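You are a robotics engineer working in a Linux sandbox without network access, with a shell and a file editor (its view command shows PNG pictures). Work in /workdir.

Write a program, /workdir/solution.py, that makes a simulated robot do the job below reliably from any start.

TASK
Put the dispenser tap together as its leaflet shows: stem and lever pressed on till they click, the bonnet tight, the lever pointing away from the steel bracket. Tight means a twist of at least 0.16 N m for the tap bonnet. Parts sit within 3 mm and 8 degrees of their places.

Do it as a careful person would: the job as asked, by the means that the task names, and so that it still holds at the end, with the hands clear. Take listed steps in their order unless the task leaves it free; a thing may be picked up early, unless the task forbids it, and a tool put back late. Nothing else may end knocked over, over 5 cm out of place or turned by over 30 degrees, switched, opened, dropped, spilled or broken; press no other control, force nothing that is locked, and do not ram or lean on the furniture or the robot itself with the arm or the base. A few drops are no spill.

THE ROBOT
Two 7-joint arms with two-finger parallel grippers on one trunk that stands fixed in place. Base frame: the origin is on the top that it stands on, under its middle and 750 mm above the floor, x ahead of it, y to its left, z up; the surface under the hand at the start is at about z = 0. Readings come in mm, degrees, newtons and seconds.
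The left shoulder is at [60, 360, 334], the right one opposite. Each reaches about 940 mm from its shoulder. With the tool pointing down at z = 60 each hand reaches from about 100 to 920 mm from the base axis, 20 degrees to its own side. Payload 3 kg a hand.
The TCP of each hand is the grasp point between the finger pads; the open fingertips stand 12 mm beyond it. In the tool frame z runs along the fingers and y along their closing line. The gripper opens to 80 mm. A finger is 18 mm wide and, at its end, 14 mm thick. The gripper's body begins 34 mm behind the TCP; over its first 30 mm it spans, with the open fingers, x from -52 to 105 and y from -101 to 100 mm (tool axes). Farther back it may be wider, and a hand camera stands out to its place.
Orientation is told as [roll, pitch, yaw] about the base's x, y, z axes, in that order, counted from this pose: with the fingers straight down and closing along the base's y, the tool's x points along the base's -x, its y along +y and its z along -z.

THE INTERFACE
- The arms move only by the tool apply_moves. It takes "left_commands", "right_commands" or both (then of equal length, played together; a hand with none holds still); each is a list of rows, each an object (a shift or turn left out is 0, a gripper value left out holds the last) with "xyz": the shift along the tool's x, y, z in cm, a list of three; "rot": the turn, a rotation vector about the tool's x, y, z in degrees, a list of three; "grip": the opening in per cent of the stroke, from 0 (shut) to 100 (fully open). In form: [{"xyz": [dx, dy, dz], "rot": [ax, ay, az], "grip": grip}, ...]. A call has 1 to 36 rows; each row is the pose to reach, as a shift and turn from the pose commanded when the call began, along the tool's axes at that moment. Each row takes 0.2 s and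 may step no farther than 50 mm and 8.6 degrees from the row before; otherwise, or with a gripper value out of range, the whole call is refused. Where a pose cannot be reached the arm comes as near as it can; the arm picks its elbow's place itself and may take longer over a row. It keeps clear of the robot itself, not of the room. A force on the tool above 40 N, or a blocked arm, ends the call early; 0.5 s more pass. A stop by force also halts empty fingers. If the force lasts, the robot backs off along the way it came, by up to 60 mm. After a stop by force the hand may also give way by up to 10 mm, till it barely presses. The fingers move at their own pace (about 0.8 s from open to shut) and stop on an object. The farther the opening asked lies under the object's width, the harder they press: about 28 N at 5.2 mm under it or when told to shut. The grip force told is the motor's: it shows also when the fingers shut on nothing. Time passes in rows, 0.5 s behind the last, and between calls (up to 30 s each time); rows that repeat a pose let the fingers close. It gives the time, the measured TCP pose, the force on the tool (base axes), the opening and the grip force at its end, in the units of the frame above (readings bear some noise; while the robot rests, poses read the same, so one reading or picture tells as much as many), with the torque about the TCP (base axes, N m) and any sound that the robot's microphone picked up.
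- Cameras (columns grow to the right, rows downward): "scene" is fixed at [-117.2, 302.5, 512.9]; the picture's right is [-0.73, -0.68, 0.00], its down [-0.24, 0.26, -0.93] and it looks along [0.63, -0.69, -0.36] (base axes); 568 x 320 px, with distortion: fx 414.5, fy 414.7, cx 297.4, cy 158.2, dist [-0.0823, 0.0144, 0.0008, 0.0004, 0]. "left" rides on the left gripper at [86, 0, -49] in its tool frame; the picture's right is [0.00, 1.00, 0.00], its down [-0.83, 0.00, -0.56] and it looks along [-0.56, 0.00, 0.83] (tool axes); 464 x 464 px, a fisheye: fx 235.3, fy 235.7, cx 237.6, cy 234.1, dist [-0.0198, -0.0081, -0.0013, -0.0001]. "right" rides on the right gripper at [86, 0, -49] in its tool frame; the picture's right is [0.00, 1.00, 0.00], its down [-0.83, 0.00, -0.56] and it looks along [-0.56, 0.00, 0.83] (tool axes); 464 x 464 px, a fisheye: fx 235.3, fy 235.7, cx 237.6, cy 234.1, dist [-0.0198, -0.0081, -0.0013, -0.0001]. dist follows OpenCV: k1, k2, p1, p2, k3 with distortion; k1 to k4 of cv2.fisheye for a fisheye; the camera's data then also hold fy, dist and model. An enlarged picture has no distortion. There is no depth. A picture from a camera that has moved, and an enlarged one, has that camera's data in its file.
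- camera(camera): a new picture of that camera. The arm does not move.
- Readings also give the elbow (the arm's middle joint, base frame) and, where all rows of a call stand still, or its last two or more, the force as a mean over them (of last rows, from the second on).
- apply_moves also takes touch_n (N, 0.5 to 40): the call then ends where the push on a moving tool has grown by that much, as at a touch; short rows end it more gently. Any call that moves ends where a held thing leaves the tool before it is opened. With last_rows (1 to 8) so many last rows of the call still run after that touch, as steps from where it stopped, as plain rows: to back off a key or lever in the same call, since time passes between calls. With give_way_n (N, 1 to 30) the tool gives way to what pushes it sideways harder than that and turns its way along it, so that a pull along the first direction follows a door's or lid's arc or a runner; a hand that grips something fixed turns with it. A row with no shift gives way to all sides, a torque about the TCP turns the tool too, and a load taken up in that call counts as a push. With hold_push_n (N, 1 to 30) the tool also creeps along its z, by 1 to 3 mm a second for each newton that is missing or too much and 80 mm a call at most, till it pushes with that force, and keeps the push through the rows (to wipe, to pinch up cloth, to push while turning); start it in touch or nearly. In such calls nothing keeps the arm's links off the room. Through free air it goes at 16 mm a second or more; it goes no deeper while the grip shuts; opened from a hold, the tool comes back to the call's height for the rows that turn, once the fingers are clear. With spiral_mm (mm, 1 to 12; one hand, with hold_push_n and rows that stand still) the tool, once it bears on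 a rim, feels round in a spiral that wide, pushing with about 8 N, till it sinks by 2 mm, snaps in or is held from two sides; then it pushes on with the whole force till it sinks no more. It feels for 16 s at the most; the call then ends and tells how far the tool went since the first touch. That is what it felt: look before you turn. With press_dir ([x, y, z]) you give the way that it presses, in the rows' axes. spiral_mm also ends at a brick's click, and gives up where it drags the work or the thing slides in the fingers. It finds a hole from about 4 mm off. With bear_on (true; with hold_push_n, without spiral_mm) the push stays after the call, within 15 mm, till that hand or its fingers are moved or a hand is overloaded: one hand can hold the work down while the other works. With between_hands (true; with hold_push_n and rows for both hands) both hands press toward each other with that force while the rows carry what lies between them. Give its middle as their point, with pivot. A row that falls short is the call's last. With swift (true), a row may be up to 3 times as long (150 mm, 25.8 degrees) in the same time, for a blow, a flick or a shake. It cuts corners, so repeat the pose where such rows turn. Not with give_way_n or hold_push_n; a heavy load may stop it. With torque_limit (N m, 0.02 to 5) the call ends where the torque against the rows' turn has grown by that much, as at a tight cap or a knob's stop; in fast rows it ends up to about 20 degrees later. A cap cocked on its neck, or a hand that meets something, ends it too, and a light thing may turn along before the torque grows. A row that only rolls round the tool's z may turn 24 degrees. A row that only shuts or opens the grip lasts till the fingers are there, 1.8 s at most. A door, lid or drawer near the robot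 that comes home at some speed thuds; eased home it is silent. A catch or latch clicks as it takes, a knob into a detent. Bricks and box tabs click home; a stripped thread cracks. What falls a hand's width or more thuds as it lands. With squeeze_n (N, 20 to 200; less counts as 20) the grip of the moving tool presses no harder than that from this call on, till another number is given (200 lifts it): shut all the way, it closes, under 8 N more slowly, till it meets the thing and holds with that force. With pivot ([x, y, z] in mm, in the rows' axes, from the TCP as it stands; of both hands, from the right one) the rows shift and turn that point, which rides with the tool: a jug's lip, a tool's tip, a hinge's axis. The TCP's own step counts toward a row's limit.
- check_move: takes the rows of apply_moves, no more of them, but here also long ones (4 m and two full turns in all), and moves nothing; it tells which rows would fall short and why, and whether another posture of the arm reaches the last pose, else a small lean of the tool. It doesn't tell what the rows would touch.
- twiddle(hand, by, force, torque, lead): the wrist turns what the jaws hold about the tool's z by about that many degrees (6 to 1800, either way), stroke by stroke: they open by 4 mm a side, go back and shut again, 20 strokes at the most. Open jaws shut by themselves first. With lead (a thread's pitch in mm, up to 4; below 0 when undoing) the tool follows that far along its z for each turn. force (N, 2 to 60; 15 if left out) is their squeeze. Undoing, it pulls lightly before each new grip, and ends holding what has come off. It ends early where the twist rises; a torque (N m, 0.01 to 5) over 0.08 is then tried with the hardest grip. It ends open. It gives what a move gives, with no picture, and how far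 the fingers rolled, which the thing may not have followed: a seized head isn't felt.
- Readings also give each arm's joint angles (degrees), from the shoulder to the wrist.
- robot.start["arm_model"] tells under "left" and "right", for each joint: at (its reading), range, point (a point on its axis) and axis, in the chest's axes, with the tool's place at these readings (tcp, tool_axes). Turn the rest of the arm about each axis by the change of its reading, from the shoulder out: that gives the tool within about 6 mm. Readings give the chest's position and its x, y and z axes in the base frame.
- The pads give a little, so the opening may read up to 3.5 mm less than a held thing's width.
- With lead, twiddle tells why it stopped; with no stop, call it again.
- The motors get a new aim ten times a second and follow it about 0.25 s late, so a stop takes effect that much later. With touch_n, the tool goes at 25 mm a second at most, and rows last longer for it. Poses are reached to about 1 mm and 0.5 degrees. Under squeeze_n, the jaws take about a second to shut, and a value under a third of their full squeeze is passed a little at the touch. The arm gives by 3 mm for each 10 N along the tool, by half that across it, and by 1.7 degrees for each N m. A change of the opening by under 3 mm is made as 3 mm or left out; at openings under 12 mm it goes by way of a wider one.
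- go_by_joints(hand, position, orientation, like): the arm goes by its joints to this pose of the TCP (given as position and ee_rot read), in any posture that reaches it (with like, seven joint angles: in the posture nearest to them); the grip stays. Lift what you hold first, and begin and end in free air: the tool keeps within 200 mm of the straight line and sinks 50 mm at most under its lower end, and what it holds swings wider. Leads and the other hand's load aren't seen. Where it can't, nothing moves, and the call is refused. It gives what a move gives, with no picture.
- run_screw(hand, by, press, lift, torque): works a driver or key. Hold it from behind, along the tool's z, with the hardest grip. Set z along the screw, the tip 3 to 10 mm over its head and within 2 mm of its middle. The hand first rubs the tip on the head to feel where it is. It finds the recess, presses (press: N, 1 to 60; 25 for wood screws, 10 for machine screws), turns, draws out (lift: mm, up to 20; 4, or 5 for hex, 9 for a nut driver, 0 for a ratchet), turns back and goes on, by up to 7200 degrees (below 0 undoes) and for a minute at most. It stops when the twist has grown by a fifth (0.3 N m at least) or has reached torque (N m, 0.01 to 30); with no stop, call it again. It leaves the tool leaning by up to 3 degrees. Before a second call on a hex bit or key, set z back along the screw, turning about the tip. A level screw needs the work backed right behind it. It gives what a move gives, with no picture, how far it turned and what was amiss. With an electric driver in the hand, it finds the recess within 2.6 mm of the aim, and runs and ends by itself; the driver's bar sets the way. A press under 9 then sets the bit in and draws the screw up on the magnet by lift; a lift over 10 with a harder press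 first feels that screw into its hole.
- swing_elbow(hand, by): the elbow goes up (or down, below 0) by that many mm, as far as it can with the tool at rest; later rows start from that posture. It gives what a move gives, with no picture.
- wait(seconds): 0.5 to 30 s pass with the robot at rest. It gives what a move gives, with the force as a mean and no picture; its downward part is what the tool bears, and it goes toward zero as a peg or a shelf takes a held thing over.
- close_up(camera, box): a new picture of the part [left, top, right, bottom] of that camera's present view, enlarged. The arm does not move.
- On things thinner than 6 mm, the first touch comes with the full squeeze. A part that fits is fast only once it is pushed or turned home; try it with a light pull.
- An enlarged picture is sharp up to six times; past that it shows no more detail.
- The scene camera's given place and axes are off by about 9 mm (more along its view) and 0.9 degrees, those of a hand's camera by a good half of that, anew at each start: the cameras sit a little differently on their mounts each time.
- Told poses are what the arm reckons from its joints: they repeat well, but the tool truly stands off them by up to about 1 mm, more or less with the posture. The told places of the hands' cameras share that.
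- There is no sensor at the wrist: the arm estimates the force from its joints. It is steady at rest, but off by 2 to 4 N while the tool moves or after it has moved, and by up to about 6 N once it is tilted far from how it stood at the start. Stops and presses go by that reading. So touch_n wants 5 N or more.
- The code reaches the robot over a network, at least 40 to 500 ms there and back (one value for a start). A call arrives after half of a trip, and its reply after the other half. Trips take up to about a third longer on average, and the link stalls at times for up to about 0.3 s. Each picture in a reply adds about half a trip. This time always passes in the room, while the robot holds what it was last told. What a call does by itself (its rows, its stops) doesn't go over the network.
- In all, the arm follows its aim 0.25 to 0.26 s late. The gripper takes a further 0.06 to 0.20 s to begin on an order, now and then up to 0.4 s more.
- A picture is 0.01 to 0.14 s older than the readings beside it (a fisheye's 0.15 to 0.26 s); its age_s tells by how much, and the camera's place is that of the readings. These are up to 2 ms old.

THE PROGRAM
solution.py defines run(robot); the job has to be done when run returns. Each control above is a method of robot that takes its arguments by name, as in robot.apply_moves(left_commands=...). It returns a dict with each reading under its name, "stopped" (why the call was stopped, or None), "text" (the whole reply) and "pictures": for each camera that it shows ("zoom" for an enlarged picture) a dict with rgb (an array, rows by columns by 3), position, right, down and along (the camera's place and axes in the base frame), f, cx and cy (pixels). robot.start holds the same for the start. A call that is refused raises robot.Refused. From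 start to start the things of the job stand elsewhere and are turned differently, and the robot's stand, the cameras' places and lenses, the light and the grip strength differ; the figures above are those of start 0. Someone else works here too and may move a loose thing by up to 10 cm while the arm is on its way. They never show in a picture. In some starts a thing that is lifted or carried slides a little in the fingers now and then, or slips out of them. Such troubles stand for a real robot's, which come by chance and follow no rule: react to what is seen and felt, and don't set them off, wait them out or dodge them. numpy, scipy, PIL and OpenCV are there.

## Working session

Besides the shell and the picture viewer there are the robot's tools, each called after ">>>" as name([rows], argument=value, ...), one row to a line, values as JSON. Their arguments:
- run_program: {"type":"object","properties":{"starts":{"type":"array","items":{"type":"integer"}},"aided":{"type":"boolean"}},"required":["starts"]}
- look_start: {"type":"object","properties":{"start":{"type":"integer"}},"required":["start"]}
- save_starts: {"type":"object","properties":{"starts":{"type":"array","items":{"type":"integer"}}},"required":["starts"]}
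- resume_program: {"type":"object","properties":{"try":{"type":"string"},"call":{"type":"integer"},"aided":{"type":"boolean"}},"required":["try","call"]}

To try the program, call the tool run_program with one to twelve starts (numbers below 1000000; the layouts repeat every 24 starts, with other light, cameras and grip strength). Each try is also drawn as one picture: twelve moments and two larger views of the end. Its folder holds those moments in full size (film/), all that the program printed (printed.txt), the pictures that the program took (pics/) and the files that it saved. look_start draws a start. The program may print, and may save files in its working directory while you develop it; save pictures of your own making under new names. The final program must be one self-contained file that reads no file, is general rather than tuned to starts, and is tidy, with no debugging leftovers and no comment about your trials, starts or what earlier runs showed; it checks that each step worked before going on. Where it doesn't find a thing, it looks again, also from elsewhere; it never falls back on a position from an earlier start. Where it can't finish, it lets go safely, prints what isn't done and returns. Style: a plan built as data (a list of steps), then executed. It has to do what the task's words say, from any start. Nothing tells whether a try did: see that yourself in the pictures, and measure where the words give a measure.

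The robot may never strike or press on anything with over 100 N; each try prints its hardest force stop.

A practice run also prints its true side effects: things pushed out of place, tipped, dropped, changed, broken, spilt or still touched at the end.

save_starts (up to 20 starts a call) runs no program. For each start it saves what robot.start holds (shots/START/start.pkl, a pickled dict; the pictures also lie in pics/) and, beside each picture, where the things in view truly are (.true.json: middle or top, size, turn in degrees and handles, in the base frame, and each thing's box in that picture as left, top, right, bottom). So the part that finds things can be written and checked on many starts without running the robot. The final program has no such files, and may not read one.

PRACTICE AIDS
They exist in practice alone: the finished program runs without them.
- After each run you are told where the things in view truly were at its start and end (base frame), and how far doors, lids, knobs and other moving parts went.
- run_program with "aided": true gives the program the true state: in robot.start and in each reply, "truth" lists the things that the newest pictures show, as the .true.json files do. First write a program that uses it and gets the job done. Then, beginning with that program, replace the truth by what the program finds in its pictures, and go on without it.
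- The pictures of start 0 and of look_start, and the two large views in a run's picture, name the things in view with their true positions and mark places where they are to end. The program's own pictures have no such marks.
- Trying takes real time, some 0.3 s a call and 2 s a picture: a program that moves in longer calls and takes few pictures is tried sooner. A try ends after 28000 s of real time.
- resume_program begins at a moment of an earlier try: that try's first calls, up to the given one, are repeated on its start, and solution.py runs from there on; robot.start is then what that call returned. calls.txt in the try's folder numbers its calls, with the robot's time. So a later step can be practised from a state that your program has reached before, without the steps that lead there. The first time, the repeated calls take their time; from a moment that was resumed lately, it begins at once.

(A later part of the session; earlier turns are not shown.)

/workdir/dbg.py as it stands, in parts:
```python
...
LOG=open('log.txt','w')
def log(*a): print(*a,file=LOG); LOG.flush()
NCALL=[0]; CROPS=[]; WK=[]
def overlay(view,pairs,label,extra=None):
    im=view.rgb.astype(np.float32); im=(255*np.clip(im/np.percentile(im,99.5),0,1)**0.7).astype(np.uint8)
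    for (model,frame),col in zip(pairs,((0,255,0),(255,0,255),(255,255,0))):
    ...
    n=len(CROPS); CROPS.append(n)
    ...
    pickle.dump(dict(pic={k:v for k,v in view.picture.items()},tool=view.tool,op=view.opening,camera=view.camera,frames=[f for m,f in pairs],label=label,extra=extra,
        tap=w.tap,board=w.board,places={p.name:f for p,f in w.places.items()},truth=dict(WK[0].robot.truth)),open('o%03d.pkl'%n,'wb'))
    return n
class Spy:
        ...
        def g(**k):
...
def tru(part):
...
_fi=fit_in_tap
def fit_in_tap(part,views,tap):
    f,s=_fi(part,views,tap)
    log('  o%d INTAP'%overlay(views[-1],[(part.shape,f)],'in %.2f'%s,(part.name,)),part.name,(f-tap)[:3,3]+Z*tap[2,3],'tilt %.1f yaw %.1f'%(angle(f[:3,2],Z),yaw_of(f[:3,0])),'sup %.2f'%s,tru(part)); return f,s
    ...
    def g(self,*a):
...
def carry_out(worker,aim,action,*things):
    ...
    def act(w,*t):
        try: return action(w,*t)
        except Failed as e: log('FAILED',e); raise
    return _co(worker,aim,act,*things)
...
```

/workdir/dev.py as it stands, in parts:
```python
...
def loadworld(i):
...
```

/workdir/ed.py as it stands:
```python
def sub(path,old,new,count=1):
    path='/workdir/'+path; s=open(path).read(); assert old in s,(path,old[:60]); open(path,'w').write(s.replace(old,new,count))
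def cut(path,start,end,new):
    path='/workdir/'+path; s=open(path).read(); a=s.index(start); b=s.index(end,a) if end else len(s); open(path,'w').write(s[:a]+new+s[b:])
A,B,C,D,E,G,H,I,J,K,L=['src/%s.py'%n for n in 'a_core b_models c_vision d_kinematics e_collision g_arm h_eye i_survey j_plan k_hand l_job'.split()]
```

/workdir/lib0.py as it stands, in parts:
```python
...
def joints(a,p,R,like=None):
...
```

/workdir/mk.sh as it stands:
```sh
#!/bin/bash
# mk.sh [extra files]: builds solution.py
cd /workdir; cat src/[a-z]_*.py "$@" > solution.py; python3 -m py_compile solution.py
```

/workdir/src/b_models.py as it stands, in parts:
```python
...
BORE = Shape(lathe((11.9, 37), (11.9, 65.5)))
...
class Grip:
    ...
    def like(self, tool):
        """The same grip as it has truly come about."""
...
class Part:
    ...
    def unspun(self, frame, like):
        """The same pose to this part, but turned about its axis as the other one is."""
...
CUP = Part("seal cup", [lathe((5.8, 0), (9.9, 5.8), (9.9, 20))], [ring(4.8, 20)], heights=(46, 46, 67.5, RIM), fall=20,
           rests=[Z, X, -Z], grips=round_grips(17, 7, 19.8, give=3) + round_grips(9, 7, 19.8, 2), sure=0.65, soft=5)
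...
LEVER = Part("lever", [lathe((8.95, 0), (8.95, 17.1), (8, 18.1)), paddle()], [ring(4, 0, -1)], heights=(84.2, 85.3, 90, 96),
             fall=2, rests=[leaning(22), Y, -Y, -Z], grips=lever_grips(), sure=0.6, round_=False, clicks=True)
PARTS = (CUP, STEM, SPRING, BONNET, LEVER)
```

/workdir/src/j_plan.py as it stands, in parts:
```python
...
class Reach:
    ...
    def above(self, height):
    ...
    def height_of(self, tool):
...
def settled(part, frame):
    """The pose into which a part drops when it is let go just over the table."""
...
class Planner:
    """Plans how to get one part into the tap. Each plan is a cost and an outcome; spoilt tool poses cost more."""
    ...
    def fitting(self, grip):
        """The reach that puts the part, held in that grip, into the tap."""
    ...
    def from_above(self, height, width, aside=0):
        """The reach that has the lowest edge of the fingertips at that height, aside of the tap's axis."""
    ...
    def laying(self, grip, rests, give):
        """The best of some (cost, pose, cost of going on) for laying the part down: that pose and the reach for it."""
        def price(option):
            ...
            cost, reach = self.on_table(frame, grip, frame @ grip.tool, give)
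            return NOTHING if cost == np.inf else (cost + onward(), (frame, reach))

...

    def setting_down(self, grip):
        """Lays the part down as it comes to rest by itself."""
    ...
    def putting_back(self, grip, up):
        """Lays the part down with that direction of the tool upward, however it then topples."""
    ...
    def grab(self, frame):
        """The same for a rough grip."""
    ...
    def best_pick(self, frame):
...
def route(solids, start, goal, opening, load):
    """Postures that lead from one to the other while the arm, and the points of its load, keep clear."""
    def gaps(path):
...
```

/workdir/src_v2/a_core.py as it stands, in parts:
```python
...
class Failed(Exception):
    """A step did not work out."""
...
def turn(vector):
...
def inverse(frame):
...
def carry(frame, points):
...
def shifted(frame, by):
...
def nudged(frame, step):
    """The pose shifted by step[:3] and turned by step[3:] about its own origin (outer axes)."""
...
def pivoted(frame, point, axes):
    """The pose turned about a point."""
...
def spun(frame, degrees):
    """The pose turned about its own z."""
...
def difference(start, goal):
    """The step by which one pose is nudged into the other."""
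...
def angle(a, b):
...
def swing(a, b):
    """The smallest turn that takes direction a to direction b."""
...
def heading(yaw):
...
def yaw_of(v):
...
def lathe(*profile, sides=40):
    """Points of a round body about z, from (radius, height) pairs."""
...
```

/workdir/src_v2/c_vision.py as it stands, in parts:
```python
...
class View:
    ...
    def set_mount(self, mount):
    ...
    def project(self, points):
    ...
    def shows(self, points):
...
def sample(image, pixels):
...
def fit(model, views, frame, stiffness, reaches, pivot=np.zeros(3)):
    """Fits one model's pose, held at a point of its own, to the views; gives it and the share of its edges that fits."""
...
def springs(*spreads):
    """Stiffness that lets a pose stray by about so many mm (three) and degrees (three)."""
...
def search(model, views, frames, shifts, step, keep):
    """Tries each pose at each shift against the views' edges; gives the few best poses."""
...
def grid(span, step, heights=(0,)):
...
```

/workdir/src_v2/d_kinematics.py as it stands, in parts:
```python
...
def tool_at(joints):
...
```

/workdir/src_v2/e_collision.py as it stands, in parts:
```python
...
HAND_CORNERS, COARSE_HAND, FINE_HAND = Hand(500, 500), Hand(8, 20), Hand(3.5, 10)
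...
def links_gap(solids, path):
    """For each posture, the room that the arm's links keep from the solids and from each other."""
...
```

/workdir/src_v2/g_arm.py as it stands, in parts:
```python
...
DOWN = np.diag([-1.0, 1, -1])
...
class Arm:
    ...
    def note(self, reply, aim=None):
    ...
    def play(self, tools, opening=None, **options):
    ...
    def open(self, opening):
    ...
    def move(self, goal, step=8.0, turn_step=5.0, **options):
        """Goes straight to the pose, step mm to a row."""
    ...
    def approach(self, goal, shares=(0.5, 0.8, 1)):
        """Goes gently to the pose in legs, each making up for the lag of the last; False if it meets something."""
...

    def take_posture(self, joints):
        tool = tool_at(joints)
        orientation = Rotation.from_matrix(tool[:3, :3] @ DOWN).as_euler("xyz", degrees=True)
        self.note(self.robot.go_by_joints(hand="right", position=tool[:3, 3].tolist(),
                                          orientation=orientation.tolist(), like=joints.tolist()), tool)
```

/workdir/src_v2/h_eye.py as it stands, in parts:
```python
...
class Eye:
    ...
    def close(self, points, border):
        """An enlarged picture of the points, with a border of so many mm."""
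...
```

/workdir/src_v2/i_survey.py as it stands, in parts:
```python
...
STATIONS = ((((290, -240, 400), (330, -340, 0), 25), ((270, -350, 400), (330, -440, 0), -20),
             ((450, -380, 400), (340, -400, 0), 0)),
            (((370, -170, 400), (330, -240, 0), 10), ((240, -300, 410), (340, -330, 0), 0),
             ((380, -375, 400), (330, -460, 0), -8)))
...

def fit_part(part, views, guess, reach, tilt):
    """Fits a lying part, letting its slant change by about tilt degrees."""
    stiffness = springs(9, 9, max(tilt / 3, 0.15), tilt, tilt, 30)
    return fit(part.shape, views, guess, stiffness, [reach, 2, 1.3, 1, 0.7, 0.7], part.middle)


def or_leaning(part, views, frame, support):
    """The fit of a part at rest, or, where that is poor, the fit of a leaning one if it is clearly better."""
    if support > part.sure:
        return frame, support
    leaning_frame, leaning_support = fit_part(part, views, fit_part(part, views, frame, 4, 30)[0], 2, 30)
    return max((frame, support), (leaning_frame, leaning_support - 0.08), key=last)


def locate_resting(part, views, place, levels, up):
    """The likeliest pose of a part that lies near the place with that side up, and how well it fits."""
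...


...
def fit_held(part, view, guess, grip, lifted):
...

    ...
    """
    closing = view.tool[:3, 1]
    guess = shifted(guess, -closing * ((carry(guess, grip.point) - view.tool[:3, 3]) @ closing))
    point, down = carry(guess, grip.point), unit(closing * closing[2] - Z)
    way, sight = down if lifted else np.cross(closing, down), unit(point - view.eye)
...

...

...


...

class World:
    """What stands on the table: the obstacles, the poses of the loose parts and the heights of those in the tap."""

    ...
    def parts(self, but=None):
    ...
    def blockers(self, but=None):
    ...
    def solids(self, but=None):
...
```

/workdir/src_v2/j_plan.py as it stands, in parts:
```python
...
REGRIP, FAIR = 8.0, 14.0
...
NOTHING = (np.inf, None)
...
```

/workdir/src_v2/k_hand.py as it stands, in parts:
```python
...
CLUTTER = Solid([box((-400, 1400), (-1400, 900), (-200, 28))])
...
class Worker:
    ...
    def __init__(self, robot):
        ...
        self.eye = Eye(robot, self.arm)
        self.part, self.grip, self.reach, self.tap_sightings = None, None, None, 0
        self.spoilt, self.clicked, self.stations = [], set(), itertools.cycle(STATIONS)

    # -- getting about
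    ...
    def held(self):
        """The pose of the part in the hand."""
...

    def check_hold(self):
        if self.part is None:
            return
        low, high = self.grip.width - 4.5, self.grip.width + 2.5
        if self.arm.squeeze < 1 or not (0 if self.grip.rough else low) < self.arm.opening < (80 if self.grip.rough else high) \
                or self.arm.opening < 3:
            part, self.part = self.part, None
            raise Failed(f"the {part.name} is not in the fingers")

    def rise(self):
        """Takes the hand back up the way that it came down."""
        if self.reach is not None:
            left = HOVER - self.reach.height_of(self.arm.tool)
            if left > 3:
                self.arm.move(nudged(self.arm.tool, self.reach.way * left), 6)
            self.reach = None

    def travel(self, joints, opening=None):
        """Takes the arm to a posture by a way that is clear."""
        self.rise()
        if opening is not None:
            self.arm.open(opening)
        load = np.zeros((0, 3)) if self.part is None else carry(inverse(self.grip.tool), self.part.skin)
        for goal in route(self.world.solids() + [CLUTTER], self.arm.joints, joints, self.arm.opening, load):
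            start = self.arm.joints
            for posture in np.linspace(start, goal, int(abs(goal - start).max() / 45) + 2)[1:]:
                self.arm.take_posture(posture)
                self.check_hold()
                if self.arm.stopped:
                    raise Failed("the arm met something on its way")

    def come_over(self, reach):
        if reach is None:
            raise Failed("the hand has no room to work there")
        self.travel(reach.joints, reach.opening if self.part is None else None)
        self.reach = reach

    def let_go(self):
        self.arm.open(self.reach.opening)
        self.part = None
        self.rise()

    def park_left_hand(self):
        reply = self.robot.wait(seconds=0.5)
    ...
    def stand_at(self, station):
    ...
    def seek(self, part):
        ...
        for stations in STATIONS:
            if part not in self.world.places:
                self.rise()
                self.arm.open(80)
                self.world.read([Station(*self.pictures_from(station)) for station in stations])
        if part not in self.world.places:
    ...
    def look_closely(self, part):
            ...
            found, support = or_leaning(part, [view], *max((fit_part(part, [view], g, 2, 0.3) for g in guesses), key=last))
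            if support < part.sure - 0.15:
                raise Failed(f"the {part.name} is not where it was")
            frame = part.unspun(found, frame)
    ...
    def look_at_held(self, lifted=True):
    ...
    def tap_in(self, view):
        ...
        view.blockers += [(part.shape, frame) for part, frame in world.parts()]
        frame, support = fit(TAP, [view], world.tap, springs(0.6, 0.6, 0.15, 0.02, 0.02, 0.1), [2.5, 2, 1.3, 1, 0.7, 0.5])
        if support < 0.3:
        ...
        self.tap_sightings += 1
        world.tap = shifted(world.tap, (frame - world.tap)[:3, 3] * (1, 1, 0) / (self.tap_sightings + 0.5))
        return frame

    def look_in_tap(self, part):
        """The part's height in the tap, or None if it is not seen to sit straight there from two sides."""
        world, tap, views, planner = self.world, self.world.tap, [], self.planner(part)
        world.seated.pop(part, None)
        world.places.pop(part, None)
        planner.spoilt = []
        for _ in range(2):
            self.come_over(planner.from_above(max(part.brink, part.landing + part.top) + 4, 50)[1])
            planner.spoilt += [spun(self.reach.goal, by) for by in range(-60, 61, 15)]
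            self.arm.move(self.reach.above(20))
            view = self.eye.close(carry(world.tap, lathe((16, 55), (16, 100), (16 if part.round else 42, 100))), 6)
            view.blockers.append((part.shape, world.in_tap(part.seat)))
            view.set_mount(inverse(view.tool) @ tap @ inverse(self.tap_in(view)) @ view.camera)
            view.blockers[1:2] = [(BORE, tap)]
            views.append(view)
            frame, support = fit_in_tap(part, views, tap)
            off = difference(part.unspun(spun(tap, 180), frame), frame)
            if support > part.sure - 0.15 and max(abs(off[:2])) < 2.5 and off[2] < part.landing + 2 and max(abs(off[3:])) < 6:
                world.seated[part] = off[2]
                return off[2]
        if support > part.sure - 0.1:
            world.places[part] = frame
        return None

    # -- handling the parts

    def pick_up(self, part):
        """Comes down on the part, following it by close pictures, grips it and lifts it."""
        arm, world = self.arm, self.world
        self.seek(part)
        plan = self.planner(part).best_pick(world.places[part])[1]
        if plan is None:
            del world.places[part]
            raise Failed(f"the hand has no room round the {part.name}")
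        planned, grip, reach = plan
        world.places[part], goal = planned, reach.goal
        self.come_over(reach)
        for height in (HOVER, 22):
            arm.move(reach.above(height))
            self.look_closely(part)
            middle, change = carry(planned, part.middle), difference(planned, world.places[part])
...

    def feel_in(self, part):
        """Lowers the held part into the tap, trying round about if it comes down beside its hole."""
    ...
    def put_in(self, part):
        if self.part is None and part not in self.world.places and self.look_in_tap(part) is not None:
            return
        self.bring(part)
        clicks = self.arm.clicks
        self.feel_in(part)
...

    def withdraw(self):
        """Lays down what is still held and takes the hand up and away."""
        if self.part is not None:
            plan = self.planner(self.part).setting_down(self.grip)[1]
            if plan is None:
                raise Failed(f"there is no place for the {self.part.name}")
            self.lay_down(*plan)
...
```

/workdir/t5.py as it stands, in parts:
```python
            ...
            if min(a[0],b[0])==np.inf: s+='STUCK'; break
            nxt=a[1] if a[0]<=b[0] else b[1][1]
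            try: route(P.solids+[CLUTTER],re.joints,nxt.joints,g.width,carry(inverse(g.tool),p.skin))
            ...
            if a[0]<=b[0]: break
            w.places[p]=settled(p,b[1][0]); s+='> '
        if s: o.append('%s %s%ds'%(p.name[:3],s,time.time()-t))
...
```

```bash
cd /workdir && python3 - <<'EOF'
from ed import *
cut(I,'def fit_part','def locate_resting','''def fit_part(part, views, guess, reach, tilt):
    """Fits a lying part, letting its slant change by about tilt degrees, and its height if there are several views."""
    stiffness = springs(9, 9, max(tilt / 3, 0.15) if len(views) > 1 else 0.1, tilt, tilt, 30)
    return fit(part.shape, views, guess, stiffness, [reach, 2, 1.3, 1, 0.7, 0.7], part.middle)


def or_leaning(part, views, frame, support):
    """The fit of a part at rest, or, where that is poor, the fit of a leaning one if it is clearly better."""
    if support > part.sure:
        return frame, support
    leaning_frame, leaning_support = fit_part(part, views, fit_part(part, views, frame, 4, 30)[0], 2, 30)
    return max((frame, support), (leaning_frame, leaning_support - 0.08), key=last)


''')
sub(I,'''    guess = shifted(guess, -closing * ((carry(guess, grip.point) - view.tool[:3, 3]) @ closing))
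''','')
cut(I,'def fit_in_tap','class World','''def redness(view, points):
    """How much redder the points show than the picture as a whole."""
    colours = np.log(view.rgb.astype(np.float32) + 8)
    red = colours[..., 0] - colours[..., 1]
    return np.median(sample(red, view.project(points[view.shows(points)])[None])) - np.median(red)


def fit_in_tap(part, views, tap):
    """The pose of a part that should sit in the tap, or None if it does not show there.

    The cup's edges are dim in the bore, so it is known by its colour.
    """
    if part is CUP and redness(views[-1], carry(shifted(tap, CUP.seat * Z), lathe((6.5, 20), (8.5, 20)))) < 0.25:
        return None
    heights = np.arange(part.seat - 1, part.landing + 1.1, 0.5)
    guess, = search(part.shape, views, [spun(tap, 180)], np.outer(heights, Z), 0.7, 1)
    straight, support = fit(part.shape, views, guess, springs(0.3, 0.3, 3, 1, 1, 10), [1.5, 1, 0.7, 0.5, 0.5], part.middle)
    if support > 0.66:
        return straight
    middle = carry(guess, part.middle)
    starts = [pivoted(guess, middle, turn(by * heading(yaw))) for by in (0, 9, 18, 28) for yaw in range(0, 360, 45)]
    starts += [spun(guess, by) for by in range(10, 360, 10) if not part.round]
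    starts = search(part.shape, views, starts, grid(4.5, 1.5, np.arange(0, part.brink - part.seat, 1.5)), 1.5, 4)
    askew, askew_support = max((fit(part.shape, views, s, springs(2, 2, 5, 9, 9, 20), [2, 1.3, 1, 0.7, 0.5], part.middle)
                                for s in starts), key=last)
    if askew_support > max(0.63, support + 0.12):
        return askew
    return straight if support > (0.2 if part is CUP else 0.48) else None


''')
sub(K,'''        self.part, self.grip, self.reach, self.tap_sightings = None, None, None, 0
        self.spoilt, self.clicked, self.stations = [], set(), itertools.cycle(STATIONS)
''','''        self.part, self.grip, self.taken_upright, self.reach = None, None, None, None
        self.spoilt, self.clicked, self.maybe_in_tap = [], set(), set()
        self.stations, self.tap_sightings = itertools.cycle(STATIONS), 0
''')
cut(K,'    def check_hold','    def park_left_hand','''    def check_hold(self):
        part, grip = self.part, self.grip
        if part is None:
            return
        low, high = (3, 80) if grip.rough else (max(grip.width - 4.5 - (part.soft or 0), 3), grip.width + 2.5)
        if self.arm.squeeze < 1 or not low < self.arm.opening < high:
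            self.part = None
            raise Failed(f"the {part.name} is not in the fingers")

    def rise(self):
        """Takes the hand back up the way that it came down."""
        if self.reach is not None:
            left = self.reach.hover - self.reach.height_of(self.arm.tool)
            if left > 3:
                self.arm.move(nudged(self.arm.tool, self.reach.way * left), 6)
            self.reach = None

    def travel(self, joints, opening=None):
        """Takes the arm to a posture by a way that is clear."""
        self.rise()
        if opening is not None:
            self.arm.open(opening)
        load = np.zeros((0, 3)) if self.part is None else carry(inverse(self.grip.tool), self.part.skin)
        for goal in route(self.world.solids() + [CLUTTER], self.arm.joints, joints, self.arm.opening, load):
            start = self.arm.joints
            for posture in np.linspace(start, goal, int(abs(goal - start).max() / 45) + 2)[1:]:
                self.arm.take_posture(posture)
                self.check_hold()
                if self.arm.stopped:
                    raise Failed("the arm met something on its way")

    def come_over(self, reach):
        if reach is None:
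            raise Failed("the hand has no room to work there")
        self.travel(reach.joints, reach.opening if self.part is None else None)
        self.reach = reach
        self.arm.move(reach.above(reach.hover))

    def let_go(self):
        self.arm.open(max(self.reach.opening, self.arm.opening + 6))
        self.part = None
        self.rise()

''')
sub(K,'''        if part not in self.world.places:
            raise Failed(f"the {part.name} is not to be seen")
''','''        if part not in self.world.places:
            self.maybe_in_tap.add(part)
            raise Failed(f"the {part.name} is not to be seen")
''')
sub(K,'if support < part.sure - 0.15:\n                raise Failed(f"the {part.name} is not where','if support < 0.48:\n                raise Failed(f"the {part.name} is not where')
sub(K,'springs(0.6, 0.6, 0.15, 0.02, 0.02, 0.1)','springs(1, 1, 0.3, 0.02, 0.02, 0.1)')
sub(K,'(frame - world.tap)[:3, 3] * (1, 1, 0) / (self.tap_sightings + 0.5))','(frame - world.tap)[:3, 3] / (self.tap_sightings + 0.5))')
cut(K,'    def look_in_tap','    def feel_in','''    def look_in_tap(self, part):
        """The part's height in the tap, or None if it is not seen to sit straight there from either of two sides."""
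        world, tap, views = self.world, self.world.tap, []
        world.places.pop(part, None)
        self.maybe_in_tap.add(part)
        planner = Planner(world, part, self.arm.joints, [])
        for _ in range(2):
            world.seated[part] = part.landing
            try:
                self.come_over(planner.from_above(max(part.brink, part.landing + part.top) + 4, 50)[1])
                planner.spoilt += [spun(self.reach.goal, by) for by in range(-60, 61, 15)]
                view = self.eye.close(carry(tap, lathe((16, 55), (16, 100), (16 if part.round else 42, 100))), 6)
                view.set_mount(inverse(view.tool) @ tap @ inverse(self.tap_in(view)) @ view.camera)
            finally:
                del world.seated[part]
            view.blockers[1:] = [(BORE, tap)] + [(other.shape, frame) for other, frame in world.parts()]
            views.append(view)
            frame = fit_in_tap(part, views, tap)
            if frame is not None:
                off = difference(part.unspun(spun(tap, 180), frame), frame)
                if max(abs(off[:2])) < 2.5 and off[2] < part.landing + 2 and max(abs(off[3:])) < 6:
                    world.seated[part] = off[2]
                    return off[2]
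        self.maybe_in_tap.discard(part)
        if frame is not None:
            world.places[part] = frame
        return None

    # -- handling the parts

    def pick_up(self, part):
        """Comes down on the part, following it by close pictures, grips it and lifts it."""
        arm, world = self.arm, self.world
        self.seek(part)
        plan = self.planner(part).best_pick(world.places[part])[1]
        if plan is None:
            del world.places[part]
            raise Failed(f"the hand has no room round the {part.name}")
        planned, grip, reach = plan
        world.places[part], goal = planned, reach.goal
        self.come_over(reach)
        for lower in (False, True):
            if lower:
                arm.move(reach.above(22))
            self.look_closely(part)
            middle, change = carry(planned, part.middle), difference(planned, world.places[part])
            shift = carry(world.places[part], part.middle) - middle
            if np.linalg.norm(shift) > 4 or np.linalg.norm(change[3:]) > 9:
                return
            reach.goal = shifted(pivoted(goal, middle, turn(Z * change[5])), shift)
        frame = world.places.pop(part)
        self.spoilt.append(reach.goal)
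        if not arm.approach(reach.goal) and reach.height_of(arm.tool) > 2.5:
            raise Failed(f"a finger met something beside the {part.name}")
        arm.open(0 if part.soft is None else grip.width - part.soft)
        point, closing = carry(frame, grip.point), arm.tool[:3, 1]
        frame = pivoted(frame, point, swing((frame @ grip.tool)[:3, 1], closing))
        frame = shifted(frame, closing * ((arm.tool[:3, 3] - point) @ closing))
        self.part, self.grip, self.taken_upright = part, grip.like(inverse(frame) @ arm.tool), arm.tool[2, :3]
        try:
            self.check_hold()
        except Failed:
            arm.open(reach.opening)
            raise
        self.look_at_held(lifted=False)
        self.rise()
        self.check_hold()
        self.spoilt.pop()

    def lay_down(self, plan):
        """Sets the held part down as planned or, with no plan, in a roomy place as it was taken."""
        part = self.part
        plan = plan or self.planner(part).putting_back(self.grip, self.taken_upright)[1]
        self.come_over(plan)
        self.look_at_held()
        self.arm.move(plan.above(22))
        lowest = carry(plan.goal @ inverse(self.grip.tool), part.skin)[:, 2].min()
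        self.arm.approach(shifted(plan.goal, Z * max(0.5 - lowest, -1)))
        self.check_hold()
        self.world.places[part] = settled(part, self.held())
        self.let_go()

    def bring(self, part):
        """Brings the part over the tap in a grip that lets it go in, laying it down to grip it anew where need be."""
        for _ in range(12):
            if self.part is None:
                self.pick_up(part)
                continue
            planner = self.planner(part)
            cost, reach = planner.fitting(self.grip)
            other_cost, other = NOTHING if cost < FAIR + REGRIP else planner.setting_down(self.grip)
            if reach is None or other_cost < cost:
                self.lay_down(other)
                continue
            self.come_over(reach)
            if self.look_at_held()[0] < 2:
                return
        raise Failed(f"no good grip on the {part.name} came about")

''')
sub(K,'''        if self.part is None and part not in self.world.places and self.look_in_tap(part) is not None:
            return
        self.bring(part)
''','''        if self.part is None and part in self.maybe_in_tap and self.look_in_tap(part) is not None:
            return
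        self.bring(part)
        self.maybe_in_tap.add(part)
''')
cut(K,'    def withdraw',None,'''    def withdraw(self):
        """Lays down what is still held and takes the hand up and away."""
        if self.part is not None:
            self.lay_down(None)
        self.stand_at(STATIONS[0][0])
''')
sub(J,'''        """The best of some (cost, pose, cost of going on) for laying the part down: that pose and the reach for it."""''','''        """The reach for the best of some (cost, pose, cost of going on) in which to lay the part down."""''')
sub(J,'(cost + onward(), (frame, reach))','(cost + onward(), reach)')
cut(G,'    def take_posture',None,'''    def take_posture(self, joints):
        """Goes by the joints or, where the robot finds no way for that, along the tool's path."""
        tool = tool_at(joints)
        orientation = Rotation.from_matrix(tool[:3, :3] @ DOWN).as_euler("xyz", degrees=True)
        try:
            self.note(self.robot.go_by_joints(hand="right", position=tool[:3, 3].tolist(),
                                              orientation=orientation.tolist(), like=joints.tolist()), tool)
        except self.robot.Refused:
            self.play(tool_at(np.linspace(self.joints, joints, 31)[1:]))
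''')
sub('t5.py','nxt=a[1] if a[0]<=b[0] else b[1][1]','nxt=a[1] if a[0]<=b[0] else b[1]')
sub('t5.py','settled(p,b[1][0])','settled(p,b[1].goal@inverse(g.tool))')
sub('dbg.py',"NCALL=[0]; CROPS=[]; WK=[]","NCALL=[0]; CROPS=[]; WK=[]\n_print=print\ndef print(*a,file=None): _print(*a,file=LOG) if file or a[0].startswith('While') else _print(*a)")
sub('dbg.py',"        except Failed as e: log('FAILED',e); raise","        except Failed as e: raise")
sub('dbg.py',"tap=w.tap,board=w.board,","tap=w.tap,board=w.board,fixed=[(s.shape.clouds,s.margin) for s in w.fixed],seated={p.name:h for p,h in w.seated.items()},")
cut('dbg.py','    f,s=_fi(part,views,tap)','_ti=','''    f=_fi(part,views,tap)
    log('  o%d INTAP'%overlay(views[-1],[] if f is None else [(part.shape,f)],'in',(part.name,)),part.name,*(['None'] if f is None else [(f-tap)[:3,3]+Z*tap[2,3],'tilt %.1f yaw %.1f'%(angle(f[:3,2],Z),yaw_of(f[:3,0])),'sup %.2f'%fit(part.shape,views,f,springs(*[.01]*6),[0.5])[1]]),tru(part)); return f
''')
EOF
cat > t10.py <<'E'
from dev import *
i=14; w=loadworld(i); p=LEVER
for q in PARTS[:4]: w.places.pop(q); w.seated[q]=q.seat
P=Planner(w,p,np.array([0,-20,0,140,0,40,0.]),[]); c,(same,g,re)=P.grab(w.places[p])
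P=Planner(w,p,re.joints,[]); b=P.putting_back(g,re.goal[2,:3])[1]
print(re.joints,b.joints,b.goal[:3,3])
S=P.solids+[CLUTTER]
for q in (re.joints,b.joints):
    print([ (round(links_gap([s],q[None])[0]),round(COARSE_HAND.gaps([s],[tool_at(q)],g.width,18)[0])) for s in S])
E
OMP_NUM_THREADS=1 python3 t10.py
```

```text
[ 67.41  46.16 -55.42 143.69 149.72   5.88 104.61] [ 41.07   2.97  14.79 167.22 153.57  25.52   6.24] [ 218.01 -113.18   16.64]
[(40, 18), (40, 11), (40, 18), (40, 18), (40, 18), (40, 18), (40, 18), (40, 18), (40, 18), (40, 18), (40, 18), (40, 18)]
[(21, 18), (21, 18), (21, 18), (21, 18), (21, 18), (21, 18), (21, 18), (21, 18), (21, 18), (21, 18), (21, 18), (21, 18)]
```

```bash
cd /workdir && export OMP_NUM_THREADS=1; (python3 t5.py $(seq 0 11) > v/a.txt & python3 t5.py $(seq 12 23) > v/b.txt; wait); cat v/a.txt v/b.txt | sed 's/ p-\?[0-9]* l/ l/g; s/ w[0-9]*\/[0-9]* /,/g'
```

```text
0 sea 8 l14,5s | ste 31 l6,> 7 l18,9s | spr 6 l4,0s | bon 5 l0,0s | lev 10 l5,1s
1 sea 8 l5,4s | ste 32 l8,> 6 l18,7s | spr 5 l14,1s | bon 5 l4,0s | lev 7 l2,0s
2 sea 11 l14,0s | ste 33 l16,> 4 l13,6s | spr 8 l9,6s | bon 12 l35,7s | lev 12 l23,1s
3 sea 9 l30,2s | ste 12 l8,3s | spr 7 l9,2s | bon 6 l4,0s | lev 20 l6,0s
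4 sea 6 l14,1s | ste 45 l36,> 11 l13,12s | spr 6 l15,2s | bon 10 l15,2s | lev 22 l9,3s
5 sea 8 l15,5s | ste 6 l13,0s | spr 4 l14,2s | bon 9 l29,2s | lev 13 l17,0s
6 sea 6 l5,2s | ste 7 l8,0s | spr 6 l4,1s | bon 6 l5,1s | lev 7 l8,0s
7 sea 6 l15,1s | ste 42R l11,> 13 l8,24s | spr 7 l4,2s | bon 10 l30,1s | lev 13 l6,0s
8 sea 9 l29,3s | ste 10 l23,1s | spr 6 l4,0s | bon 6 l14,0s | lev 7 l8,0s
9 sea 6 l0,1s | ste 25 l13,> 6 l13,2s | spr 6 l14,3s | bon 7 l14,2s | lev 9 l50,0s
10 sea 10 l14,1s | ste 9 l13,2s | spr 6 l15,2s | bon 7 l15,2s | lev 15 l7,0s
11 sea 9 l15,10s | ste 20 l8,> 8 l13,2s | spr 10 l29,0s | bon 8 l15,2s | lev 6 l2,0s
12 sea 5 l15,0s | ste 27 l3,> 8 l23,4s | spr 6 l14,1s | bon 7 l19,0s | lev 46R l6,> 11 l13,7s
13 sea 8 l14,6s | ste 33 l16,> 8 l13,7s | spr 14 l24,0s | bon 53R l31,> 6 l15,11s | lev 10 l9,1s
14 sea 13 l20,1s | ste 11 l13,2s | spr 7 l5,3s | bon 7 l15,4s | lev 41R l34,> 5 l6,9s
15 sea 5 l15,2s | ste 10 l8,3s | spr 7 l15,1s | bon 8 l14,0s | lev 16 l46,4s
16 sea 7 l14,3s | ste 6 l13,0s | spr 6 l0,1s | bon 7 l15,3s | lev 3 l6,0s
17 sea 6 l15,1s | ste 6 l23,0s | spr 6 l5,0s | bon 5 l5,0s | lev 13 l7,0s
18 sea 5 l15,1s | ste 37R l4,> 10 l13,18s | spr 8 l4,1s | bon 5 l4,0s | lev 7 l12,0s
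19 sea 10 l14,7s | ste 31 l6,> 7 l13,10s | spr 8 l15,6s | bon 6 l9,1s | lev 16 l21,0s
20 sea 6 l0,1s | ste 40R l4,> 11 l23,17s | spr 4 l14,0s | bon 7 l15,3s | lev 21 l26,0s
21 sea 8 l15,5s | ste 30 l6,> 10 l23,6s | spr 9 l5,0s | bon 5 l4,1s | lev 13 l9,1s
22 sea 6 l5,1s | ste 35R l0,> 9 l8,16s | spr 14 l29,3s | bon 13 l14,1s | lev 14 l9,1s
23 sea 45R l19,> 7 l14,17s | ste 12 l13,4s | spr 7 l5,1s | bon 12 l15,0s | lev 11 l9,1s
```

```bash
cd /workdir && ./mk.sh dbg.py && grep -n "def print\|def fit_in_tap\|def putting_back" solution.py && ls runs | tail -2
```

```text
1107:def fit_in_tap(part, views, tap):
1501:    def putting_back(self, grip, up):
2028:def print(*a,file=None): _print(*a,file=LOG) if file or a[0].startswith('While') else _print(*a)
2072:def fit_in_tap(part,views,tap):
024_start4
024_start5
```

>>> run_program(starts=[0,2,3,4,5,7], aided=true)

```text
start 0: the program ran to its end; ended at 536 s after 434 calls; force stops 1, the hardest at 40 N; side effects: none; picture: runs/025_start0/film.png
truly, at the start (base frame, mm): seal cup middle [284.0, -540.0, 10.0], turned 161.0 degrees; tap spring middle [496.0, -467.0, 6.0], turned 37.0 degrees; valve stem middle [385.0, -584.0, 6.0], turned -176.0 degrees; tap bonnet middle [453.0, -408.0, 10.0], turned -152.0 degrees; blue tap lever middle [255.0, -455.0, 20.0], turned 144.0 degrees; mill spindle middle [403.0, -95.0, 68.0], turned -90.0 degrees; tap parts board middle [256.0, -394.0, 13.0], turned -69.0 degrees; spring collar middle [403.0, -41.0, 18.0], turned -90.0 degrees; mill spring middle [403.0, 13.0, 20.0], turned -90.0 degrees; grind ring middle [406.0, 67.0, 21.0], turned -90.0 degrees; domed nut middle [346.0, -98.0, 23.0], turned -90.0 degrees; thumb nut middle [346.0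, -44.0, 21.0], turned -90.0 degrees; thumb nut middle [346.0, 9.0, 21.0], turned -90.0 degrees; mill parts board middle [348.0, -15.0, 11.0], turned -90.0 degrees; cone burr middle [342.0, 65.0, 23.0], turned -90.0 degrees; crank knob middle [290.0, -70.0, 29.0], turned -90.0 degrees
truly, at the end (base frame, mm): tap spring middle [340.0, -314.0, 74.0], turned -113.0 degrees; valve stem middle [339.0, -315.0, 77.0], turned 21.0 degrees; tap bonnet middle [338.0, -315.0, 73.0], turned 178.0 degrees; blue tap lever middle [323.0, -315.0, 93.0], turned -90.0 degrees; mill spindle middle [403.0, -95.0, 68.0], turned -90.0 degrees; domed nut middle [346.0, -98.0, 23.0], turned -90.0 degrees; crank knob middle [290.0, -70.0, 29.0], turned -90.0 degrees; hand mill leaflet middle [642.0, 230.0, 133.0], turned -90.0 degrees; tap parts board middle [248.0, -390.0, 13.0], turned -68.0 degrees; thumb nut middle [346.0, -44.0, 21.0], turned -90.0 degrees; spring collar middle [403.0, -41.0, 18.0], turned -90.0 degrees; mill parts board middle [348.0, -15.0, 11.0], turned -90.0 degrees; thumb nut middle [346.0, 9.0, 21.0], turned -90.0 degrees; mill spring middle [403.0, 13.0, 20.0], turned -90.0 degrees; mill case middle [333.0, 200.0, 69.0], turned -90.0 degrees; dispenser tap leaflet middle [637.0, -391.0, 133.0], turned -89.0 degrees
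The tap is assembled.

start 2: the program ran to its end; ended at 624 s after 426 calls; force stops 0; side effects: none; picture: runs/025_start2/film.png
truly, at the start (base frame, mm): seal cup middle [403.0, -654.0, 10.0], turned 50.0 degrees; tap spring middle [277.0, -517.0, 20.0], turned -104.0 degrees; valve stem middle [417.0, -605.0, 6.0], turned -13.0 degrees; tap bonnet middle [201.0, -624.0, 10.0], turned 72.0 degrees; blue tap lever middle [377.0, -427.0, 6.0], turned 136.0 degrees; dispenser tap leaflet middle [568.0, -400.0, 133.0], turned -83.0 degrees; tap parts board middle [298.0, -545.0, 13.0], turned -90.0 degrees; hand mill leaflet middle [592.0, 180.0, 133.0], turned -90.0 degrees; mill spindle middle [353.0, -145.0, 68.0], turned -90.0 degrees; mill spring middle [353.0, -37.0, 20.0], turned -90.0 degrees; spring collar middle [353.0, -91.0, 18.0], turned -90.0 degrees; grind ring middle [356.0, 17.0, 21.0], turned -90.0 degrees; domed nut middle [296.0, -148.0, 23.0], turned -90.0 degrees; thumb nut middle [296.0, -41.0, 21.0], turned -90.0 degrees; thumb nut middle [296.0, -94.0, 21.0], turned -90.0 degrees; crank knob middle [240.0, -120.0, 29.0], turned -90.0 degrees
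truly, at the end (base frame, mm): valve stem middle [288.0, -365.0, 77.0], turned -71.0 degrees; tap bonnet middle [288.0, -365.0, 73.0], turned 132.0 degrees; blue tap lever middle [273.0, -365.0, 93.0], turned -88.0 degrees; mill spindle middle [353.0, -145.0, 68.0], turned -90.0 degrees; domed nut middle [296.0, -148.0, 23.0], turned -90.0 degrees; crank knob middle [240.0, -120.0, 29.0], turned -90.0 degrees; thumb nut middle [296.0, -94.0, 21.0], turned -90.0 degrees; spring collar middle [353.0, -91.0, 18.0], turned -90.0 degrees; hand mill leaflet middle [592.0, 180.0, 133.0], turned -90.0 degrees; mill parts board middle [298.0, -65.0, 11.0], turned -90.0 degrees; thumb nut middle [296.0, -41.0, 21.0], turned -90.0 degrees; dispenser tap leaflet middle [568.0, -400.0, 133.0], turned -83.0 degrees; mill spring middle [353.0, -37.0, 20.0], turned -90.0 degrees; mill crank middle [238.0, -19.0, 25.0], turned -90.0 degrees; grind ring middle [356.0, 17.0, 21.0], turned -90.0 degrees; cone burr middle [292.0, 15.0, 23.0], turned -90.0 degrees
The tap is assembled.

start 3: the program ran to its end; ended at 787 s after 522 calls; force stops 0; side effects: none; picture: runs/025_start3/film.png
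truly, at the start (base frame, mm): seal cup middle [236.0, -573.0, 10.0], turned 128.0 degrees; tap spring middle [455.0, -338.0, 6.0], turned 5.0 degrees; valve stem middle [269.0, -313.0, 6.0], turned -10.0 degrees; tap bonnet middle [454.0, -540.0, 10.0], turned 10.0 degrees; blue tap lever middle [337.0, -576.0, 11.0], turned -151.0 degrees; mill spindle middle [403.0, -95.0, 68.0], turned -90.0 degrees; mill spring middle [403.0, 13.0, 20.0], turned -90.0 degrees; spring collar middle [403.0, -41.0, 18.0], turned -90.0 degrees; grind ring middle [406.0, 67.0, 21.0], turned -90.0 degrees; thumb nut middle [346.0, 9.0, 21.0], turned -90.0 degrees; thumb nut middle [346.0, -44.0, 21.0], turned -90.0 degrees; cone burr middle [342.0, 65.0, 23.0], turned -90.0 degrees; hand mill leaflet middle [642.0, 230.0, 133.0], turned -90.0 degrees; mill parts board middle [348.0, -15.0, 11.0], turned -90.0 degrees; domed nut middle [346.0, -98.0, 23.0], turned -90.0 degrees; tap parts board middle [348.0, -495.0, 13.0], turned -90.0 degrees
truly, at the end (base frame, mm): seal cup middle [339.0, -315.0, 56.0], turned -23.0 degrees; tap spring middle [455.0, -338.0, 6.0], turned 5.0 degrees; valve stem middle [367.0, -201.0, 6.0], turned -137.0 degrees; tap bonnet middle [454.0, -540.0, 10.0], turned 10.0 degrees; blue tap lever middle [337.0, -576.0, 11.0], turned -151.0 degrees; mill spindle middle [403.0, -95.0, 68.0], turned -90.0 degrees; domed nut middle [346.0, -98.0, 23.0], turned -90.0 degrees; crank knob middle [290.0, -70.0, 29.0], turned -90.0 degrees; hand mill leaflet middle [642.0, 230.0, 133.0], turned -90.0 degrees; thumb nut middle [346.0, -44.0, 21.0], turned -90.0 degrees; spring collar middle [403.0, -41.0, 18.0], turned -90.0 degrees; mill parts board middle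 [348.0, -15.0, 11.0], turned -90.0 degrees; thumb nut middle [346.0, 9.0, 21.0], turned -90.0 degrees; mill spring middle [403.0, 13.0, 20.0], turned -90.0 degrees; tap parts board middle [348.0, -495.0, 13.0], turned -90.0 degrees; mill case middle [333.0, 200.0, 69.0], turned -90.0 degrees
Not done: put the stem into the seal cup; press the stem till it clicks; put the spring over the stem; put the bonnet on the body; screw the bonnet tight; put the lever on the stem, pointing away from the bracket; press the lever till it clicks

start 4: the program ran to its end; ended at 318 s after 256 calls; force stops 6, the hardest at 44 N; side effects: none; picture: runs/025_start4/film.png
truly, at the start (base frame, mm): seal cup middle [462.0, -384.0, 10.0], turned 177.0 degrees; tap spring middle [324.0, -397.0, 20.0], turned -131.0 degrees; valve stem middle [441.0, -309.0, 6.0], turned 139.0 degrees; tap bonnet middle [246.0, -476.0, 10.0], turned -46.0 degrees; blue tap lever middle [349.0, -279.0, 6.0], turned 85.0 degrees; dispenser tap leaflet middle [599.0, -202.0, 133.0], turned -88.0 degrees; mill spindle middle [403.0, 5.0, 68.0], turned -90.0 degrees; spring collar middle [403.0, 59.0, 18.0], turned -90.0 degrees; domed nut middle [346.0, 2.0, 23.0], turned -90.0 degrees; tap parts board middle [348.0, -395.0, 13.0], turned -90.0 degrees; thumb nut middle [346.0, 56.0, 21.0], turned -90.0 degrees; mill spring middle [403.0, 113.0, 20.0], turned -90.0 degrees; crank knob middle [290.0, 30.0, 29.0], turned -90.0 degrees; mill parts board middle [348.0, 85.0, 11.0], turned -90.0 degrees; thumb nut middle [346.0, 109.0, 21.0], turned -90.0 degrees; grind ring middle [406.0, 167.0, 21.0], turned -90.0 degrees
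truly, at the end (base frame, mm): seal cup middle [338.0, -215.0, 57.0], turned -159.0 degrees; tap spring middle [324.0, -397.0, 20.0], turned -131.0 degrees; valve stem middle [280.0, -175.0, 6.0], turned 51.0 degrees; tap bonnet middle [246.0, -476.0, 10.0], turned -46.0 degrees; blue tap lever middle [349.0, -279.0, 6.0], turned 85.0 degrees; tap parts board middle [348.0, -395.0, 13.0], turned -90.0 degrees; dispenser tap leaflet middle [599.0, -202.0, 133.0], turned -88.0 degrees; hand mill leaflet middle [642.0, 330.0, 133.0], turned -90.0 degrees; mill spindle middle [403.0, 5.0, 68.0], turned -90.0 degrees; domed nut middle [346.0, 2.0, 23.0], turned -90.0 degrees; crank knob middle [290.0, 30.0, 29.0], turned -90.0 degrees; mill case middle [333.0, 300.0, 69.0], turned -90.0 degrees; grind ring middle [406.0, 167.0, 21.0], turned -90.0 degrees; mill spring middle [403.0, 113.0, 20.0], turned -90.0 degrees; thumb nut middle [346.0, 56.0, 21.0], turned -90.0 degrees; cone burr middle [342.0, 165.0, 23.0], turned -90.0 degrees
Not done: put the stem into the seal cup; press the stem till it clicks; put the spring over the stem; put the bonnet on the body; screw the bonnet tight; put the lever on the stem, pointing away from the bracket; press the lever till it clicks

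start 5: the program ran to its end; ended at 478 s after 391 calls; force stops 1, the hardest at 40 N; side effects: none; picture: runs/025_start5/film.png
truly, at the start (base frame, mm): seal cup middle [221.0, -234.0, 10.0], turned 31.0 degrees; tap spring middle [404.0, -395.0, 20.0], turned -43.0 degrees; valve stem middle [460.0, -273.0, 6.0], turned -112.0 degrees; tap bonnet middle [336.0, -285.0, 10.0], turned 108.0 degrees; blue tap lever middle [253.0, -473.0, 6.0], turned 115.0 degrees; mill spindle middle [403.0, 5.0, 68.0], turned -90.0 degrees; spring collar middle [403.0, 59.0, 18.0], turned -90.0 degrees; domed nut middle [346.0, 2.0, 23.0], turned -90.0 degrees; mill spring middle [403.0, 113.0, 20.0], turned -90.0 degrees; thumb nut middle [346.0, 56.0, 21.0], turned -90.0 degrees; thumb nut middle [346.0, 109.0, 21.0], turned -90.0 degrees; crank knob middle [290.0, 30.0, 29.0], turned -90.0 degrees; mill parts board middle [348.0, 85.0, 11.0], turned -90.0 degrees; grind ring middle [406.0, 167.0, 21.0], turned -90.0 degrees; cone burr middle [342.0, 165.0, 23.0], turned -90.0 degrees; tap parts board middle [348.0, -395.0, 13.0], turned -90.0 degrees
truly, at the end (base frame, mm): seal cup middle [338.0, -214.0, 56.0], turned -41.0 degrees; tap spring middle [337.0, -215.0, 74.0], turned 1.0 degrees; valve stem middle [338.0, -214.0, 77.0], turned -95.0 degrees; tap bonnet middle [338.0, -215.0, 73.0], turned 78.0 degrees; blue tap lever middle [323.0, -214.0, 93.0], turned -90.0 degrees; tap parts board middle [348.0, -395.0, 13.0], turned -90.0 degrees; dispenser tap leaflet middle [607.0, -305.0, 133.0], turned -90.0 degrees; hand mill leaflet middle [642.0, 330.0, 133.0], turned -90.0 degrees; mill spindle middle [403.0, 5.0, 68.0],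 turned -90.0 degrees; domed nut middle [346.0, 2.0, 23.0], turned -90.0 degrees; crank knob middle [290.0, 30.0, 29.0], turned -90.0 degrees; grind ring middle [406.0, 167.0, 21.0], turned -90.0 degrees; mill case middle [333.0, 300.0, 69.0], turned -90.0 degrees; mill spring middle [403.0, 113.0, 20.0], turned -90.0 degrees; thumb nut middle [346.0, 56.0, 21.0], turned -90.0 degrees; cone burr middle [342.0, 165.0, 23.0], turned -90.0 degrees
The tap is assembled.

start 7: the program ran to its end; ended at 569 s after 435 calls; force stops 0; side effects: none; picture: runs/025_start7/film.png
truly, at the start (base frame, mm): seal cup middle [420.0, -335.0, 10.0], turned 109.0 degrees; tap spring middle [440.0, -431.0, 6.0], turned -51.0 degrees; valve stem middle [337.0, -489.0, 6.0], turned 18.0 degrees; tap bonnet middle [414.0, -283.0, 10.0], turned 1.0 degrees; blue tap lever middle [245.0, -448.0, 6.0], turned -140.0 degrees; dispenser tap leaflet middle [608.0, -225.0, 133.0], turned -100.0 degrees; mill spindle middle [403.0, 5.0, 68.0], turned -90.0 degrees; tap parts board middle [348.0, -395.0, 13.0], turned -90.0 degrees; spring collar middle [403.0, 59.0, 18.0], turned -90.0 degrees; domed nut middle [346.0, 2.0, 23.0], turned -90.0 degrees; mill spring middle [403.0, 113.0, 20.0], turned -90.0 degrees; thumb nut middle [346.0, 56.0, 21.0], turned -90.0 degrees; grind ring middle [406.0, 167.0, 21.0], turned -90.0 degrees; thumb nut middle [346.0, 109.0, 21.0], turned -90.0 degrees; mill parts board middle [348.0, 85.0, 11.0], turned -90.0 degrees; crank knob middle [290.0, 30.0, 29.0], turned -90.0 degrees
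truly, at the end (base frame, mm): seal cup middle [339.0, -215.0, 56.0], turned 148.0 degrees; tap spring middle [338.0, -215.0, 74.0], turned -73.0 degrees; tap bonnet middle [338.0, -215.0, 73.0], turned 121.0 degrees; blue tap lever middle [323.0, -215.0, 93.0], turned -90.0 degrees; tap parts board middle [348.0, -395.0, 13.0], turned -90.0 degrees; dispenser tap leaflet middle [608.0, -225.0, 133.0], turned -100.0 degrees; hand mill leaflet middle [642.0, 330.0, 133.0], turned -90.0 degrees; mill spindle middle [403.0, 5.0, 68.0], turned -90.0 degrees; domed nut middle [346.0, 2.0, 23.0], turned -90.0 degrees; crank knob middle [290.0, 30.0, 29.0], turned -90.0 degrees; mill case middle [333.0, 300.0, 69.0], turned -90.0 degrees; grind ring middle [406.0, 167.0, 21.0], turned -90.0 degrees; mill spring middle [403.0, 113.0, 20.0], turned -90.0 degrees; thumb nut middle [346.0, 56.0, 21.0], turned -90.0 degrees; cone burr middle [342.0, 165.0, 23.0], turned -90.0 degrees; spring collar middle [403.0, 59.0, 18.0], turned -90.0 degrees
The tap is assembled.
```

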